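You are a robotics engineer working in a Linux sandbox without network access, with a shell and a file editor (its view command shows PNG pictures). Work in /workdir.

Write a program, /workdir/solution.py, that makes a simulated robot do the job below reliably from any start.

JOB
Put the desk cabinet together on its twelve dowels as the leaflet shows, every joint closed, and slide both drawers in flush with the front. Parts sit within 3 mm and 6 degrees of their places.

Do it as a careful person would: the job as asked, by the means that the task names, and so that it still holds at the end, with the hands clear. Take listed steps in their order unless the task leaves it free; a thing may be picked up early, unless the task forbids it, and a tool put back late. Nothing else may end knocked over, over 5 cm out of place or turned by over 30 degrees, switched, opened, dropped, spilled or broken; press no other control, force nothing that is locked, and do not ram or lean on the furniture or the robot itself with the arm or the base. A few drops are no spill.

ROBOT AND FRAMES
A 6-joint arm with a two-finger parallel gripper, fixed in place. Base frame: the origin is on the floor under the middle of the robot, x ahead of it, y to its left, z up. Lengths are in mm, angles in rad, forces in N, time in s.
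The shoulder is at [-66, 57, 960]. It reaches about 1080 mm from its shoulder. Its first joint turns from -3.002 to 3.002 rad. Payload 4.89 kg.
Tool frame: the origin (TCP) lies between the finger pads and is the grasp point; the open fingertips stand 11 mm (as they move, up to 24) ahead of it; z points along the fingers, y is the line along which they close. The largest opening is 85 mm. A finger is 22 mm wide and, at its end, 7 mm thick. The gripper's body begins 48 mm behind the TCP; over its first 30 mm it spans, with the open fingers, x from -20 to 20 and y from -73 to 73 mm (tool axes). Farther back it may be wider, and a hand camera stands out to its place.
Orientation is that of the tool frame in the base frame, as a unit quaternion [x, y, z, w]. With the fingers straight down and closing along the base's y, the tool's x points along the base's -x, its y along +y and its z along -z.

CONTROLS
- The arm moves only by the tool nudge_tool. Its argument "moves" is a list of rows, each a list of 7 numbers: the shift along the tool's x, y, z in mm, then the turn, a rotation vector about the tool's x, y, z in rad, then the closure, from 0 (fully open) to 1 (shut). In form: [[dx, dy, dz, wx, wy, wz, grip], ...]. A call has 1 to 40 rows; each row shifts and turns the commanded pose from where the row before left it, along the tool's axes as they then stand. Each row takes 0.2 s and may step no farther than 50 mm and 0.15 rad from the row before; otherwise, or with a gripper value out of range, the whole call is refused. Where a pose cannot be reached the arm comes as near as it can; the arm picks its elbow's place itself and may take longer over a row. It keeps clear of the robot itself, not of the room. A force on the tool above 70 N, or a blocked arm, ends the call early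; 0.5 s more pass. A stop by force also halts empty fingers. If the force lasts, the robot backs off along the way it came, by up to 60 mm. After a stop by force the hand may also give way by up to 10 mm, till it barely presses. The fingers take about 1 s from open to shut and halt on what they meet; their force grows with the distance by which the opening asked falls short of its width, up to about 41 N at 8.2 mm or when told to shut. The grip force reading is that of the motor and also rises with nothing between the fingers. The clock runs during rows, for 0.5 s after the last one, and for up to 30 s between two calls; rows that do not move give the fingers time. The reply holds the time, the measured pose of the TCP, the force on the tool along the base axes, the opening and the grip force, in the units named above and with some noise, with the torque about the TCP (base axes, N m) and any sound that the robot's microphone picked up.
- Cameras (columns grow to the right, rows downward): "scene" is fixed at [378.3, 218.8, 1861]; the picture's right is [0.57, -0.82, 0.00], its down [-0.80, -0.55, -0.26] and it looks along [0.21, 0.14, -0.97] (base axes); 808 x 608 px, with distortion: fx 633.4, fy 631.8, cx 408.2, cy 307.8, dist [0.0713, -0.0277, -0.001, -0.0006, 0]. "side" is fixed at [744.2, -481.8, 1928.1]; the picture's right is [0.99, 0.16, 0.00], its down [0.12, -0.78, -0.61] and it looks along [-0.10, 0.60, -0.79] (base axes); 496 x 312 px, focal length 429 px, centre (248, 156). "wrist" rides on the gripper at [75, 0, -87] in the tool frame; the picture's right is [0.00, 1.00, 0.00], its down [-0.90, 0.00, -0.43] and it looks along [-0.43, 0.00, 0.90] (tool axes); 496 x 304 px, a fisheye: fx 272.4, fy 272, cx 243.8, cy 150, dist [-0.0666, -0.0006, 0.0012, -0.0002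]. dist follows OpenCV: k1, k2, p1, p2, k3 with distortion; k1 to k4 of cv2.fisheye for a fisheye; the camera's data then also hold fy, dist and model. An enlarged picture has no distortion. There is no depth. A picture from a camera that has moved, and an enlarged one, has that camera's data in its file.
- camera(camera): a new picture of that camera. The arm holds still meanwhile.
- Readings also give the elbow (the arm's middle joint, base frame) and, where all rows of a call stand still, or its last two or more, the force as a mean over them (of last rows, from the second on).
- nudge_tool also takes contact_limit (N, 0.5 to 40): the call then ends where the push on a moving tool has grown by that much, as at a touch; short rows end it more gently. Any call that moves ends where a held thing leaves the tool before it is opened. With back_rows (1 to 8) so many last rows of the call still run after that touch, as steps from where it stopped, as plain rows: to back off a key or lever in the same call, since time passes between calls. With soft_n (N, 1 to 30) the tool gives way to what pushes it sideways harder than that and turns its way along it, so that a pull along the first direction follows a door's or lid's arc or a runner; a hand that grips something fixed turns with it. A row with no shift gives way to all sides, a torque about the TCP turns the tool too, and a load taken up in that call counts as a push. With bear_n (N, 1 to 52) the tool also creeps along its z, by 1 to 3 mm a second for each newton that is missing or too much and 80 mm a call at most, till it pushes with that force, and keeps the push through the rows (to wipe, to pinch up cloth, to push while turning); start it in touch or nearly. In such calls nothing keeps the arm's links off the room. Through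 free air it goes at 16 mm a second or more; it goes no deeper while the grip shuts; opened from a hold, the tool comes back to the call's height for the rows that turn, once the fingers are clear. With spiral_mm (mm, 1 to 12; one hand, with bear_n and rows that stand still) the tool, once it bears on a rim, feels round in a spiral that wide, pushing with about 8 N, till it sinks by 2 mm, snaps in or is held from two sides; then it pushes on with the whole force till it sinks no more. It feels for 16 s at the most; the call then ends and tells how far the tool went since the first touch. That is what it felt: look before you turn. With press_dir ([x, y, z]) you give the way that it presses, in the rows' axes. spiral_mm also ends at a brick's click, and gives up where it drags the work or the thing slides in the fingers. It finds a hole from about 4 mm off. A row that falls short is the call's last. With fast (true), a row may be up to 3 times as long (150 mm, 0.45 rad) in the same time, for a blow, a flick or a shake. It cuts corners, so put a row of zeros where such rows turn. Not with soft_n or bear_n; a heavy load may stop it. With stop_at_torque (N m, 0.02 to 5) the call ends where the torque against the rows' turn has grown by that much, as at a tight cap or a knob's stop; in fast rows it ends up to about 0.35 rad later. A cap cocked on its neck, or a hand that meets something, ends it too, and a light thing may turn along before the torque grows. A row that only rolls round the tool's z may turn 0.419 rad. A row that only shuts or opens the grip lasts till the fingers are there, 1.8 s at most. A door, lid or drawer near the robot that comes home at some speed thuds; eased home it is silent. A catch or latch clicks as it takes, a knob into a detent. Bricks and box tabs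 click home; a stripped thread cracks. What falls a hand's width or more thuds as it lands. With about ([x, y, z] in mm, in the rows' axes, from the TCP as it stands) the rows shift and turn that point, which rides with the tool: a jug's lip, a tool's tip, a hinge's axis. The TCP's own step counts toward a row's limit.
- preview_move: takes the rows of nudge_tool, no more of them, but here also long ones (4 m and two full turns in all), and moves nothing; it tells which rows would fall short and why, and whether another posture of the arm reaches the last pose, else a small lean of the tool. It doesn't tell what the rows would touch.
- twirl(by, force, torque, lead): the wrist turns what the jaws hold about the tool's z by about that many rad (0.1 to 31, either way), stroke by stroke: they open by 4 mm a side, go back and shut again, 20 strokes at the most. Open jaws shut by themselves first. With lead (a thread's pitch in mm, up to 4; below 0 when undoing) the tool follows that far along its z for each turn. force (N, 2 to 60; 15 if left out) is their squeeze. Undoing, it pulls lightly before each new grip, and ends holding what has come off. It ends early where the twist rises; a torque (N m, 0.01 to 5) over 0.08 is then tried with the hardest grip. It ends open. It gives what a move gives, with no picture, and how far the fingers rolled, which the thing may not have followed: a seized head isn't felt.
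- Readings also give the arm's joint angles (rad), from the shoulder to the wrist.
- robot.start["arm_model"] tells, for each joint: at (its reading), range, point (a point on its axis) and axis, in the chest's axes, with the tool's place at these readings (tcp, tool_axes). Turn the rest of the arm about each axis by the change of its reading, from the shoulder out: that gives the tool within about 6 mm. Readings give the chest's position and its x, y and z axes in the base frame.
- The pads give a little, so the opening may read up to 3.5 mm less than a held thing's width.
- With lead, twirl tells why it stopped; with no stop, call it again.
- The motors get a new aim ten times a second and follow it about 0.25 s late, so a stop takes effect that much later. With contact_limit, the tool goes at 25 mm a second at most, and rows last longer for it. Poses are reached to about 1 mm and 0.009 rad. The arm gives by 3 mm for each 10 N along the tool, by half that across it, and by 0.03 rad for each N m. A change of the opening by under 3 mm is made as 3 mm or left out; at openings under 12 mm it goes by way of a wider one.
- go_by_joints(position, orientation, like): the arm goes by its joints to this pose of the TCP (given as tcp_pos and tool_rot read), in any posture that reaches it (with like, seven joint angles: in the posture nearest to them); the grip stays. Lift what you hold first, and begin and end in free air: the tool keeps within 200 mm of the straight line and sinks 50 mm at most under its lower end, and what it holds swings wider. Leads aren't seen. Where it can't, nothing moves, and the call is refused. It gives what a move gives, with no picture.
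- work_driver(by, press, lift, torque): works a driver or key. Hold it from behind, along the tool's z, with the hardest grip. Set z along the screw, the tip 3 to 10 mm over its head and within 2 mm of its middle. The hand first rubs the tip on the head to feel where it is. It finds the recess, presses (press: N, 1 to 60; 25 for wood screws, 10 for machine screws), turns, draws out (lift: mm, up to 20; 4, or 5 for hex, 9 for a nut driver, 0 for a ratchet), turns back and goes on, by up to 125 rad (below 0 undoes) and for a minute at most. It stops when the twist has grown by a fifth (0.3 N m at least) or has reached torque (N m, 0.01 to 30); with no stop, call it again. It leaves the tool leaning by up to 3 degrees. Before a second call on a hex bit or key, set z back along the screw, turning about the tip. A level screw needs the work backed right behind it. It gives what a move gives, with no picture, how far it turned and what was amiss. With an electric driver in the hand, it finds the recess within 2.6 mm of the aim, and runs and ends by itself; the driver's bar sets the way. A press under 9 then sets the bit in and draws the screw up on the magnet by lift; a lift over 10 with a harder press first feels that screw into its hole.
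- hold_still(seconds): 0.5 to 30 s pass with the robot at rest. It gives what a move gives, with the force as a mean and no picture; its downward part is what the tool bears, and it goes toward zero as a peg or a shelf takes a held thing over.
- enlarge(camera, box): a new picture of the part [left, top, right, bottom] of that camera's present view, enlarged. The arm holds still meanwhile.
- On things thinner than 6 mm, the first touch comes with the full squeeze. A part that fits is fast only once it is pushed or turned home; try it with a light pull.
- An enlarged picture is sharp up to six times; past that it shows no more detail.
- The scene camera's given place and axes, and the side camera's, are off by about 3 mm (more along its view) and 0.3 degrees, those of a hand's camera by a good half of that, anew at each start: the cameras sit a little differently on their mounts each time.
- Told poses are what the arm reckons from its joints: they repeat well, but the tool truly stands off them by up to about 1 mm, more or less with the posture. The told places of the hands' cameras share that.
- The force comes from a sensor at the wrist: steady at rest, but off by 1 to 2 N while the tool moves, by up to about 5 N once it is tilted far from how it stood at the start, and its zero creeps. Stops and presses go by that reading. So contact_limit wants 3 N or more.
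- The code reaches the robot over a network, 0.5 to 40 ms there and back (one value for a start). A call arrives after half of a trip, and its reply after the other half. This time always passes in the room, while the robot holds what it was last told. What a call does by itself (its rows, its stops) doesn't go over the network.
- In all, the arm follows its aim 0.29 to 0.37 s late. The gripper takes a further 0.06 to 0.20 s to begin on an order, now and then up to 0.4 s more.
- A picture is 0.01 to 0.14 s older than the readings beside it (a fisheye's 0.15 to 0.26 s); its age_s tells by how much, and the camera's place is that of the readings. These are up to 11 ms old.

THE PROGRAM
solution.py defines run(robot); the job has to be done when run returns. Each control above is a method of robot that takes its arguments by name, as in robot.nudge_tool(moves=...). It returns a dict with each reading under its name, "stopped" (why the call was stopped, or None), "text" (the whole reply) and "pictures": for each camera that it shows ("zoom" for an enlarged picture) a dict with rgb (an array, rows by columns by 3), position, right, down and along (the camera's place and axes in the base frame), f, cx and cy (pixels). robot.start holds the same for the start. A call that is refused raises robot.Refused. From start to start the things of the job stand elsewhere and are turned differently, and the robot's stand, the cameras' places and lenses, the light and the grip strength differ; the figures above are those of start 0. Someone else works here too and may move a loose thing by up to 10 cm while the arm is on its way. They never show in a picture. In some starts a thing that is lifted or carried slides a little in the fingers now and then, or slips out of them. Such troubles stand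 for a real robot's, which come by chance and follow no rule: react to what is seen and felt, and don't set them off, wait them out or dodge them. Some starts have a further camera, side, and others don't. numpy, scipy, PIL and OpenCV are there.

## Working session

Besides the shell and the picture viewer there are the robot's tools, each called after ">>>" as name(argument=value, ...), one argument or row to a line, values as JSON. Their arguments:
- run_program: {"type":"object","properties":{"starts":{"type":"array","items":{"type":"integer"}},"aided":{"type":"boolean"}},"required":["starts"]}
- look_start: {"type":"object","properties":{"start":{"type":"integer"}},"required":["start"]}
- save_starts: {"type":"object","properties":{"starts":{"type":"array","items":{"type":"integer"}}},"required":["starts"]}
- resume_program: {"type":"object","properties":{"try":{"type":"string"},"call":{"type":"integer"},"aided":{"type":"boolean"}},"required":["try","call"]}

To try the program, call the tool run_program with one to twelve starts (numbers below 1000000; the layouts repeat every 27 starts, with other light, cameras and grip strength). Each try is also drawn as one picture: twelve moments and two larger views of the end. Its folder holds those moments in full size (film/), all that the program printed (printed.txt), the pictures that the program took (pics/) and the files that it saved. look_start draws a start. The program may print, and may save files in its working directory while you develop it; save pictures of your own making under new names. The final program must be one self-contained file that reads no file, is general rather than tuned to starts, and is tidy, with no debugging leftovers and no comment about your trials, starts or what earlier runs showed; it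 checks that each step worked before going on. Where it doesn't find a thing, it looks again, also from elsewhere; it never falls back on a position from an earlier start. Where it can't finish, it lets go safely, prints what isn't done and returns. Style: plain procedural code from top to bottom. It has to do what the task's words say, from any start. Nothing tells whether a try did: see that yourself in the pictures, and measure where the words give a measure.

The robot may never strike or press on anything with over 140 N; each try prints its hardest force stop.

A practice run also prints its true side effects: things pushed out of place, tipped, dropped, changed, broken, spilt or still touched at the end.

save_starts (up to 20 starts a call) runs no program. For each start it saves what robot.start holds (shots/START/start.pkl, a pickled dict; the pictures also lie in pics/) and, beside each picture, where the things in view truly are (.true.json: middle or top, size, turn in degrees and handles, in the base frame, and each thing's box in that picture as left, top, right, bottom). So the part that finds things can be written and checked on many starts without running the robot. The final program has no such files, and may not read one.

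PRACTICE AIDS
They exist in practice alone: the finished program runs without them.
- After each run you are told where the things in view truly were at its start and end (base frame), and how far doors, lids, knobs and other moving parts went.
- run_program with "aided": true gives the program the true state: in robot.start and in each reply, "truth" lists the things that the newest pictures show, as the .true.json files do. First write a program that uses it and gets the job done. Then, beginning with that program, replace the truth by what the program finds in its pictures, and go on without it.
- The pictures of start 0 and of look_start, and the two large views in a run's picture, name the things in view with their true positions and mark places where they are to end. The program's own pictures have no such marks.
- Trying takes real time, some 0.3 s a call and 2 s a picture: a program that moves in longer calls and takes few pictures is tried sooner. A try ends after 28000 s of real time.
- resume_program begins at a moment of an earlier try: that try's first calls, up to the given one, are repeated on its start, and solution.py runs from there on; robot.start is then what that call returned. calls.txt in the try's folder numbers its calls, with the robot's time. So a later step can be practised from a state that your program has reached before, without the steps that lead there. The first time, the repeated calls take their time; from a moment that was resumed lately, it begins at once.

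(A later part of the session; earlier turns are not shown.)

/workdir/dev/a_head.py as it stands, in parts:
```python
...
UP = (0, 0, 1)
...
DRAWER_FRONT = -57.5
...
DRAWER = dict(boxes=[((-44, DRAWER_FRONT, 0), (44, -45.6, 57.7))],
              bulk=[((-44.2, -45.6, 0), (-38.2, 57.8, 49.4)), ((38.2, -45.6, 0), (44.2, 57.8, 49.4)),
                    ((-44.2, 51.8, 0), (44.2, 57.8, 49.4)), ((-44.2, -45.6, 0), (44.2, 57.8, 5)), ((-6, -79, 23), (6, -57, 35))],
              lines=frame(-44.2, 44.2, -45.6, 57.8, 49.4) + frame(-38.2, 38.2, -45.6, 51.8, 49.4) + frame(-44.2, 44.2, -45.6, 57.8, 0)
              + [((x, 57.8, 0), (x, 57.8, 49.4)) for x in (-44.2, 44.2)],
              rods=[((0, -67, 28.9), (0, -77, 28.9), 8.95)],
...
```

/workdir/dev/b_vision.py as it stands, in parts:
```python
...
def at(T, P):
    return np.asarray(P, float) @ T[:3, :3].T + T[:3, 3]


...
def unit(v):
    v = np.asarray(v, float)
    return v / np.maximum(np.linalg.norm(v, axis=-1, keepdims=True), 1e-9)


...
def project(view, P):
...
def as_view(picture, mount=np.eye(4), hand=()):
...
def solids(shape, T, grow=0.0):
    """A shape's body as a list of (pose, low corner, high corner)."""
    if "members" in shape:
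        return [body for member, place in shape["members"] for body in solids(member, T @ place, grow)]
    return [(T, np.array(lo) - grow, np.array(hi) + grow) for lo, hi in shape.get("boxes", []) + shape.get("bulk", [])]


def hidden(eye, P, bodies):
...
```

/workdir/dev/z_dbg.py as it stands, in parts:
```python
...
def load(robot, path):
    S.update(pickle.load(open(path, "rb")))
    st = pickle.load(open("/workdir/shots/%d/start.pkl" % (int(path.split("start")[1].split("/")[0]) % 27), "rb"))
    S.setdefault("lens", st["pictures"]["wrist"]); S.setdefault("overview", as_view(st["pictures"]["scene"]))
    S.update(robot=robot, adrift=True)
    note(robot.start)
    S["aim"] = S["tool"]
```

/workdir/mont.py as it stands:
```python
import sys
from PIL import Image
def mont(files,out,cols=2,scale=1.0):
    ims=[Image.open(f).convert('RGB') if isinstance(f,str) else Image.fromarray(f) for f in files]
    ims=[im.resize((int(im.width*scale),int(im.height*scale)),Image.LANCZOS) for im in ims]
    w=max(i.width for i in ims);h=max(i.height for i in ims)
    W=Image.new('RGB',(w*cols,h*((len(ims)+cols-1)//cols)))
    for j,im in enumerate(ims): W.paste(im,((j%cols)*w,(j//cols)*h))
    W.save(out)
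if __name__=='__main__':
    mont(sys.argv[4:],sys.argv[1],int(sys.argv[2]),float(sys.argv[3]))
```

>>> resume_program(
  try="013_start2",
  call=254,
)

```text
start 2: the program ran to its end; ended at 492 s after 43 calls; force stops 0; side effects: none; picture: runs/014_start2/film.png
truly, at the start (base frame, mm): cabinet base middle [704.0, 285.0, 750.0], turned 23.0 degrees; beech dowel middle [442.0, 408.0, 762.0], turned -50.0 degrees; beech dowel middle [468.0, 377.0, 762.0], turned -50.0 degrees; beech dowel middle [494.0, 346.0, 762.0], turned -50.0 degrees; beech dowel middle [520.0, 316.0, 762.0], turned -50.0 degrees; beech dowel middle [473.0, 433.0, 762.0], turned -50.0 degrees; beech dowel middle [499.0, 403.0, 762.0], turned -50.0 degrees; beech dowel middle [525.0, 372.0, 762.0], turned -50.0 degrees; beech dowel middle [550.0, 341.0, 762.0], turned -50.0 degrees; beech dowel middle [504.0, 459.0, 762.0], turned -50.0 degrees; beech dowel middle [529.0, 428.0, 762.0], turned -50.0 degrees; beech dowel middle [555.0, 398.0, 762.0], turned -50.0 degrees; beech dowel middle [581.0, 367.0, 762.0], turned -50.0 degrees; cabinet upright middle [756.0, 110.0, 770.0], turned 160.0 degrees; cabinet upright middle [851.0, 30.0, 770.0], turned 154.0 degrees; cabinet upright middle [1077.0, -98.0, 770.0], turned -45.0 degrees
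truly, at the end (base frame, mm): cabinet base middle [704.0, 216.0, 750.0], turned -14.0 degrees; beech dowel middle [590.0, 203.0, 764.0], turned -89.0 degrees; beech dowel middle [610.0, 281.0, 764.0], turned -90.0 degrees; beech dowel middle [800.0, 151.0, 764.0], turned -88.0 degrees; beech dowel middle [819.0, 228.0, 764.0], turned -88.0 degrees; beech dowel middle [525.0, 372.0, 762.0], turned -50.0 degrees; beech dowel middle [550.0, 341.0, 762.0], turned -50.0 degrees; beech dowel middle [504.0, 459.0, 762.0], turned -50.0 degrees; beech dowel middle [529.0, 428.0, 762.0], turned -50.0 degrees; beech dowel middle [555.0, 398.0, 762.0], turned -50.0 degrees; beech dowel middle [581.0, 367.0, 762.0], turned -50.0 degrees; cabinet upright middle [704.0, 215.0, 791.0], turned -16.0 degrees; cabinet upright middle [851.0, 30.0, 770.0], turned 154.0 degrees; cabinet upright middle [1077.0, -98.0, 770.0], turned -45.0 degrees; thin back panel middle [907.0, -113.0, 780.0], turned -35.0 degrees; yellow drawer middle [913.0, 224.0, 769.0], turned -58.0 degrees
8  0.22  1.29] [ -1.41 -53.7   -3.59] 0.32211866949771667
[439]     [-0.11 -0.   25.67] aim [-0.19 -0.07 17.84] F [-1.5  0.1  6.1] M [-0.01, 0.12, 0.03] rot [-3.11 -1.66  2.25]
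[440]     [-0.41 -0.1  25.57] aim [-0.62 -0.14 14.64] F [-1.5  0.8 11.7] M [0.06, 0.19, 0.05] rot [-2.01  0.01  2.25]
[441]     [-0.31 -0.2  25.57] aim [-1.01 -0.08 11.44] F [-2.6  1.1 18.1] M [-0.13, 0.11, 0.05] rot [-1.49  4.45  2.25]
[442]     [-0.41 -0.2  25.47] aim [-1.5  -0.07  8.25] F [-2.8 -1.2 23.7] M [-0.12, 0.13, 0.01] rot [-2.59  2.78  2.25]
[443]     [-0.61 -0.3  25.47] aim [-2.   -0.28  5.76] F [-2.5  0.2 29.8] M [-0.18, 0.1, 0.03] rot [-0.34 -1.09  2.25]
[445]     [-0.61 -0.3  25.47] aim [-2.32 -0.3   5.66] F [-2.1  0.  29.7] M [-0.16, 0.14, 0.03] rot [-0.34 -1.09  2.25]
[446]    relaxed [-0.51 -0.2  25.67] [  2.5   1.5 -11.2]
[454]      mv {'contact_limit': 4} p [704.8 285.7 845. ] F [-0.7  0.7  1.1] M [-0.08, -0.11, 0.02] w 0.0 stopped in row 8: the force on the tool changed by as much as was asked; the commanded pose now lies on the row's line, as far along as the tool got
[455]     [ 0.12  0.23 -0.23] aim [-0.28 -0.12 -4.93] F [-0.3  0.7  9.4] M [-0.05, -0.1, 0.04] rot [1.1  1.67 2.25]
[456]     [ 0.12  0.23 -0.23] aim [-0.61 -0.16 -9.73] F [-2.   0.8 17.7] M [-0.14, -0.03, 0.0] rot [1.1  1.67 2.25]
[458]     [ 0.12  0.23 -0.33] aim [ -1.19  -0.19 -14.52] F [-4.4  0.  28. ] M [-0.08, 0.06, 0.02] rot [0.   0.   2.25]
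[459]     [ 0.22  0.33 -0.33] aim [ -2.06  -0.35 -19.31] F [-3.1 -1.1 37.9] M [0.04, 0.08, 0.01] rot [-3.34  2.2   2.25]
[461]     [ 0.22  0.23 -0.33] aim [ -2.69  -0.62 -24.1 ] F [-3.7 -0.2 47.6] M [-0.04, 0.0, 0.01] rot [-0.57  2.77  2.25]
[462]     [ 0.22  0.23 -0.43] aim [ -3.41  -0.72 -28.89] F [-3.6  0.8 57.1] M [-0.04, 0.07, 0.01] rot [-2.25  3.87  2.25]
[463]     [ 0.22  0.33 -0.43] aim [ -3.93  -0.61 -30.08] F [-2.9 -1.4 59. ] M [-0.02, 0.04, 0.04] rot [-0.57  2.77  2.25]
[465]    relaxed [ 0.12  0.23 -0.13] [ 0.4 -0.1  0.1]
[471] grip [0.  0.6 1.2]
[475] drag [-0.11  0.8   0.27] [ 5.39 -3.    8.51] [-0.1  1.4  0.5] [0.02, -0.12, 0.26]
[478] drag [ 0.09  0.4  -0.03] [4.64 2.42 6.37] [-1.8  3.4  0.7] [-0.06, -0.01, 0.2]
[482] drag [-0.21  0.1   0.27] [6.06 0.84 4.85] [0.3 3.3 0.3] [0.03, -0.06, 0.15]
[485] drag [-0.01  0.6   0.17] [ 6.21  3.41 11.82] [-0.2  1.6  1. ] [0.07, -0.09, 0.23]
[488] drag [0.09 0.3  0.17] [ 8.73 -0.04  8.12] [-1.5  3.1  1. ] [0.0, -0.08, 0.14]
[492] after drag [ 0.25  0.84 -0.18] 0.046427425573174266 0.754203366668797
```

```bash
cd /workdir; cut -c1-190 runs/014_start2/printed.txt | grep -v "mv {"; python3 mont.py pics/a.png 3 0.8 runs/014_start2/f00*.jpg
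```

```text
[423] upright [777.12  94.24 740.09] 0.03060071899093806
[428] gripped 0.0 [-0.6  0.4  0.2] 26.4 [0.38 0.16 0.21]
[430] weight [-0.3  0.6  0.1] [-0.09, -0.03, 0.02]
[436] base [704.19 285.52 740.13] 23.381435375262907 0.8338677997844429
[436] in hand [-3.68  0.22  1.29] [ -1.41 -53.7   -3.59] 0.32211866949771667
[439]     [-0.11 -0.   25.67] aim [-0.19 -0.07 17.84] F [-1.5  0.1  6.1] M [-0.01, 0.12, 0.03] rot [-3.11 -1.66  2.25]
[440]     [-0.41 -0.1  25.57] aim [-0.62 -0.14 14.64] F [-1.5  0.8 11.7] M [0.06, 0.19, 0.05] rot [-2.01  0.01  2.25]
[441]     [-0.31 -0.2  25.57] aim [-1.01 -0.08 11.44] F [-2.6  1.1 18.1] M [-0.13, 0.11, 0.05] rot [-1.49  4.45  2.25]
[442]     [-0.41 -0.2  25.47] aim [-1.5  -0.07  8.25] F [-2.8 -1.2 23.7] M [-0.12, 0.13, 0.01] rot [-2.59  2.78  2.25]
[443]     [-0.61 -0.3  25.47] aim [-2.   -0.28  5.76] F [-2.5  0.2 29.8] M [-0.18, 0.1, 0.03] rot [-0.34 -1.09  2.25]
[445]     [-0.61 -0.3  25.47] aim [-2.32 -0.3   5.66] F [-2.1  0.  29.7] M [-0.16, 0.14, 0.03] rot [-0.34 -1.09  2.25]
[446]    relaxed [-0.51 -0.2  25.67] [  2.5   1.5 -11.2]
[455]     [ 0.12  0.23 -0.23] aim [-0.28 -0.12 -4.93] F [-0.3  0.7  9.4] M [-0.05, -0.1, 0.04] rot [1.1  1.67 2.25]
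[456]     [ 0.12  0.23 -0.23] aim [-0.61 -0.16 -9.73] F [-2.   0.8 17.7] M [-0.14, -0.03, 0.0] rot [1.1  1.67 2.25]
[458]     [ 0.12  0.23 -0.33] aim [ -1.19  -0.19 -14.52] F [-4.4  0.  28. ] M [-0.08, 0.06, 0.02] rot [0.   0.   2.25]
[459]     [ 0.22  0.33 -0.33] aim [ -2.06  -0.35 -19.31] F [-3.1 -1.1 37.9] M [0.04, 0.08, 0.01] rot [-3.34  2.2   2.25]
[461]     [ 0.22  0.23 -0.33] aim [ -2.69  -0.62 -24.1 ] F [-3.7 -0.2 47.6] M [-0.04, 0.0, 0.01] rot [-0.57  2.77  2.25]
[462]     [ 0.22  0.23 -0.43] aim [ -3.41  -0.72 -28.89] F [-3.6  0.8 57.1] M [-0.04, 0.07, 0.01] rot [-2.25  3.87  2.25]
[463]     [ 0.22  0.33 -0.43] aim [ -3.93  -0.61 -30.08] F [-2.9 -1.4 59. ] M [-0.02, 0.04, 0.04] rot [-0.57  2.77  2.25]
[465]    relaxed [ 0.12  0.23 -0.13] [ 0.4 -0.1  0.1]
[471] grip [0.  0.6 1.2]
[475] drag [-0.11  0.8   0.27] [ 5.39 -3.    8.51] [-0.1  1.4  0.5] [0.02, -0.12, 0.26]
[478] drag [ 0.09  0.4  -0.03] [4.64 2.42 6.37] [-1.8  3.4  0.7] [-0.06, -0.01, 0.2]
[482] drag [-0.21  0.1   0.27] [6.06 0.84 4.85] [0.3 3.3 0.3] [0.03, -0.06, 0.15]
[485] drag [-0.01  0.6   0.17] [ 6.21  3.41 11.82] [-0.2  1.6  1. ] [0.07, -0.09, 0.23]
[488] drag [0.09 0.3  0.17] [ 8.73 -0.04  8.12] [-1.5  3.1  1. ] [0.0, -0.08, 0.14]
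[492] after drag [ 0.25  0.84 -0.18] 0.046427425573174266 0.754203366668797
```

View /workdir/pics/a.png

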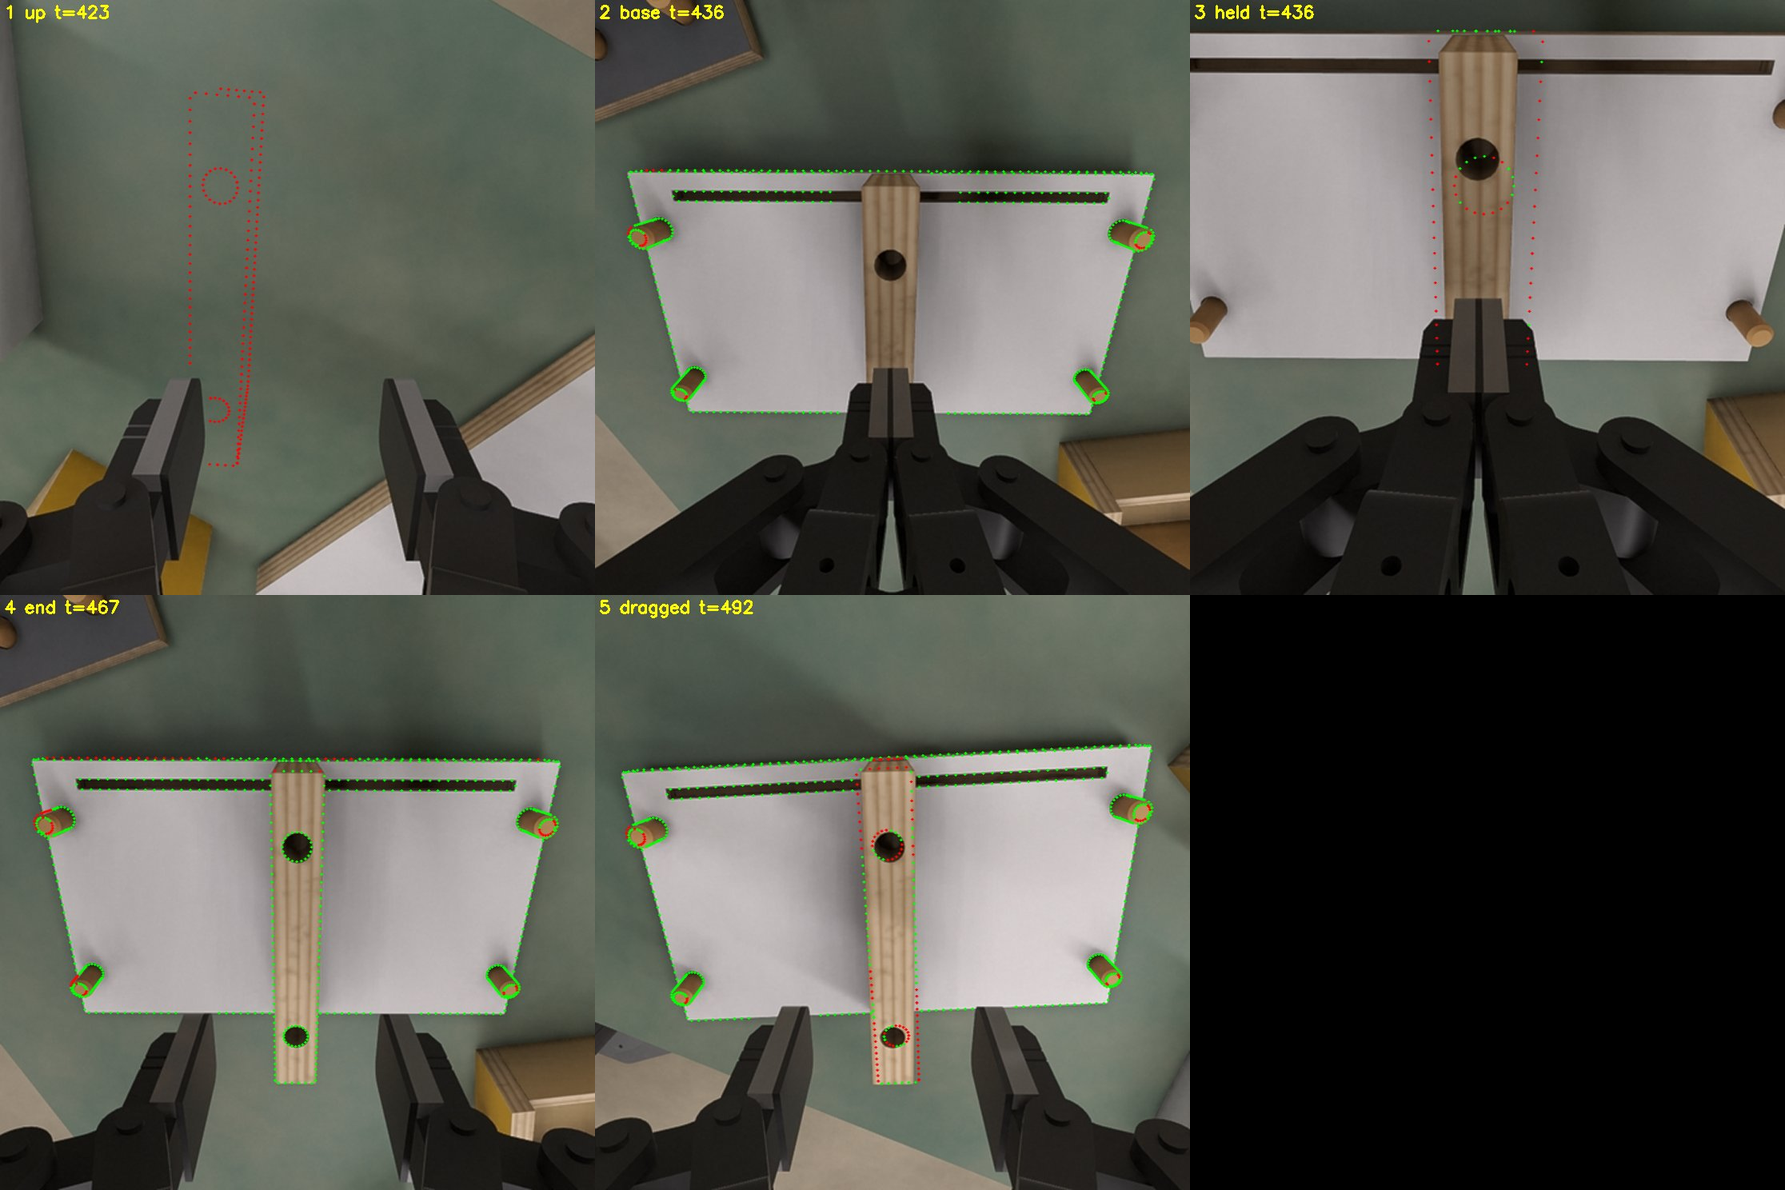

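```bash
cd /workdir; head -8 runs/014_start2/printed.txt | cut -c1-300; tail -45 runs/014_start2/calls.txt | head -14;  tail -8 runs/013_start2/calls.txt
```

```text
[423] upright [777.12  94.24 740.09] 0.03060071899093806
[426]      mv {'contact_limit': 5} p [777.1  94.9 798.2] F [-0.1  0.3 -0.1] M [-0.05, 0.02, 0.04] w 45.2 
[428] gripped 0.0 [-0.6  0.4  0.2] 26.4 [0.38 0.16 0.21]
[430] weight [-0.3  0.6  0.1] [-0.09, -0.03, 0.02]
[436] base [704.19 285.52 740.13] 23.381435375262907 0.8338677997844429
[436] in hand [-3.68  0.22  1.29] [ -1.41 -53.7   -3.59] 0.32211866949771667
[439]     [-0.11 -0.   25.67] aim [-0.19 -0.07 17.84] F [-1.5  0.1  6.1] M [-0.01, 0.12, 0.03] rot [-3.11 -1.66  2.25]
[440]     [-0.41 -0.1  25.57] aim [-0.62 -0.14 14.64] F [-1.5  0.8 11.7] M [0.06, 0.19, 0.05] rot [-2.01  0.01  2.25]
253 407.7 s nudge_tool
254 414.5 s nudge_tool
255 420.0 s nudge_tool
256 420.8 s go_by_joints
257 422.8 s nudge_tool
258 422.8 s enlarge
259 423.9 s nudge_tool
260 426.1 s nudge_tool
261 427.9 s nudge_tool
262 429.9 s nudge_tool
263 436.1 s nudge_tool
264 436.1 s enlarge
265 436.2 s enlarge
266 437.4 s nudge_tool
247 396.4 s nudge_tool
248 400.7 s nudge_tool
249 400.7 s enlarge
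250 401.5 s nudge_tool
251 403.7 s nudge_tool
252 405.5 s nudge_tool
253 407.5 s nudge_tool
254 409.1 s nudge_tool
```

```bash
cd /workdir
cat > dev/col.py <<'EOF'
import pickle, sys, numpy as np, cv2, math
sys.path.insert(0,'/workdir'); from mont import mont
exec(open('/workdir/dev/a_head.py').read()+open('/workdir/dev/b_vision.py').read())
L=pickle.load(open('/workdir/dev/layouts.pkl','rb'))
tiles=[]
for s in sorted(L):
    st=pickle.load(open('/workdir/shots/%d/start.pkl'%s,'rb')); v=as_view(st['pictures']['scene']); rgb=st['pictures']['scene']['rgb']
    out=[]
    for n,T in L[s]:
        if n!='drawer': continue
        u=project(v,at(T,(0,0,30))).astype(int)
        tiles.append(cv2.resize(rgb[max(0,u[1]-50):u[1]+50,u[0]-50:u[0]+50],(250,250),interpolation=cv2.INTER_CUBIC))
        for y,sg in ((DRAWER_FRONT-0.2,-1),(-45.4,1)):
            P=at(T,[(x,y,z) for x in (-32,-24,-16,16,24,32) for z in (22,30,38,46)])
            eye=v['T'][:3,3]
            facing=unit(eye-P[0])@T[:3,1]*sg
            vis=~hidden(eye,P,solids(DRAWER,T))
            if facing>0.02 and vis.sum()>3:
                q=project(v,P[vis]).astype(np.float32)
                c=np.median(cv2.remap(v['img'],q[None,:,0],q[None,:,1],cv2.INTER_LINEAR)[0],0)
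                out.append('%s %.2f R-B %.2f R-G %.2f'%('out' if sg<0 else 'in ',facing,c[0]-c[2],c[0]-c[1]))
    print(s,out)
im=np.vstack([np.hstack(tiles[i:i+7]) for i in range(0,28,7)])
cv2.imwrite('/workdir/pics/a.png',im[...,::-1])
EOF
python3 dev/col.py
```

```text
0 ['out 0.32 R-B 1.08 R-G 0.15', 'out 0.36 R-B -0.76 R-G -0.72']
1 ['out 0.24 R-B -0.38 R-G -0.46', 'out 0.24 R-B 1.03 R-G 0.24']
2 ['out 0.26 R-B 0.93 R-G 0.20', 'out 0.35 R-B -0.45 R-G -0.47']
3 ['out 0.25 R-B 1.07 R-G 0.24', 'out 0.14 R-B 0.04 R-G -0.15']
4 ['in  0.40 R-B 0.44 R-G 0.20', 'out 0.19 R-B -0.30 R-G -0.36']
5 ['out 0.18 R-B 0.94 R-G 0.19', 'out 0.25 R-B -0.54 R-G -0.54']
6 ['in  0.37 R-B -0.04 R-G -0.19', 'out 0.24 R-B 1.01 R-G 0.20']
7 ['out 0.32 R-B -0.40 R-G -0.48', 'out 0.35 R-B 1.17 R-G 0.22']
8 ['in  0.33 R-B -0.26 R-G -0.30', 'out 0.27 R-B 0.96 R-G 0.18']
9 ['in  0.05 R-B 0.37 R-G 0.12', 'out 0.28 R-B 0.93 R-G 0.19']
10 ['out 0.13 R-B -0.16 R-G -0.27', 'out 0.19 R-B 0.83 R-G 0.16']
11 ['in  0.12 R-B 0.08 R-G -0.06', 'out 0.36 R-B 0.95 R-G 0.21']
12 ['out 0.34 R-B 1.01 R-G 0.21', 'out 0.35 R-B -0.54 R-G -0.56']
13 ['out 0.05 R-B -0.15 R-G -0.22', 'in  0.02 R-B 0.51 R-G 0.20']
```

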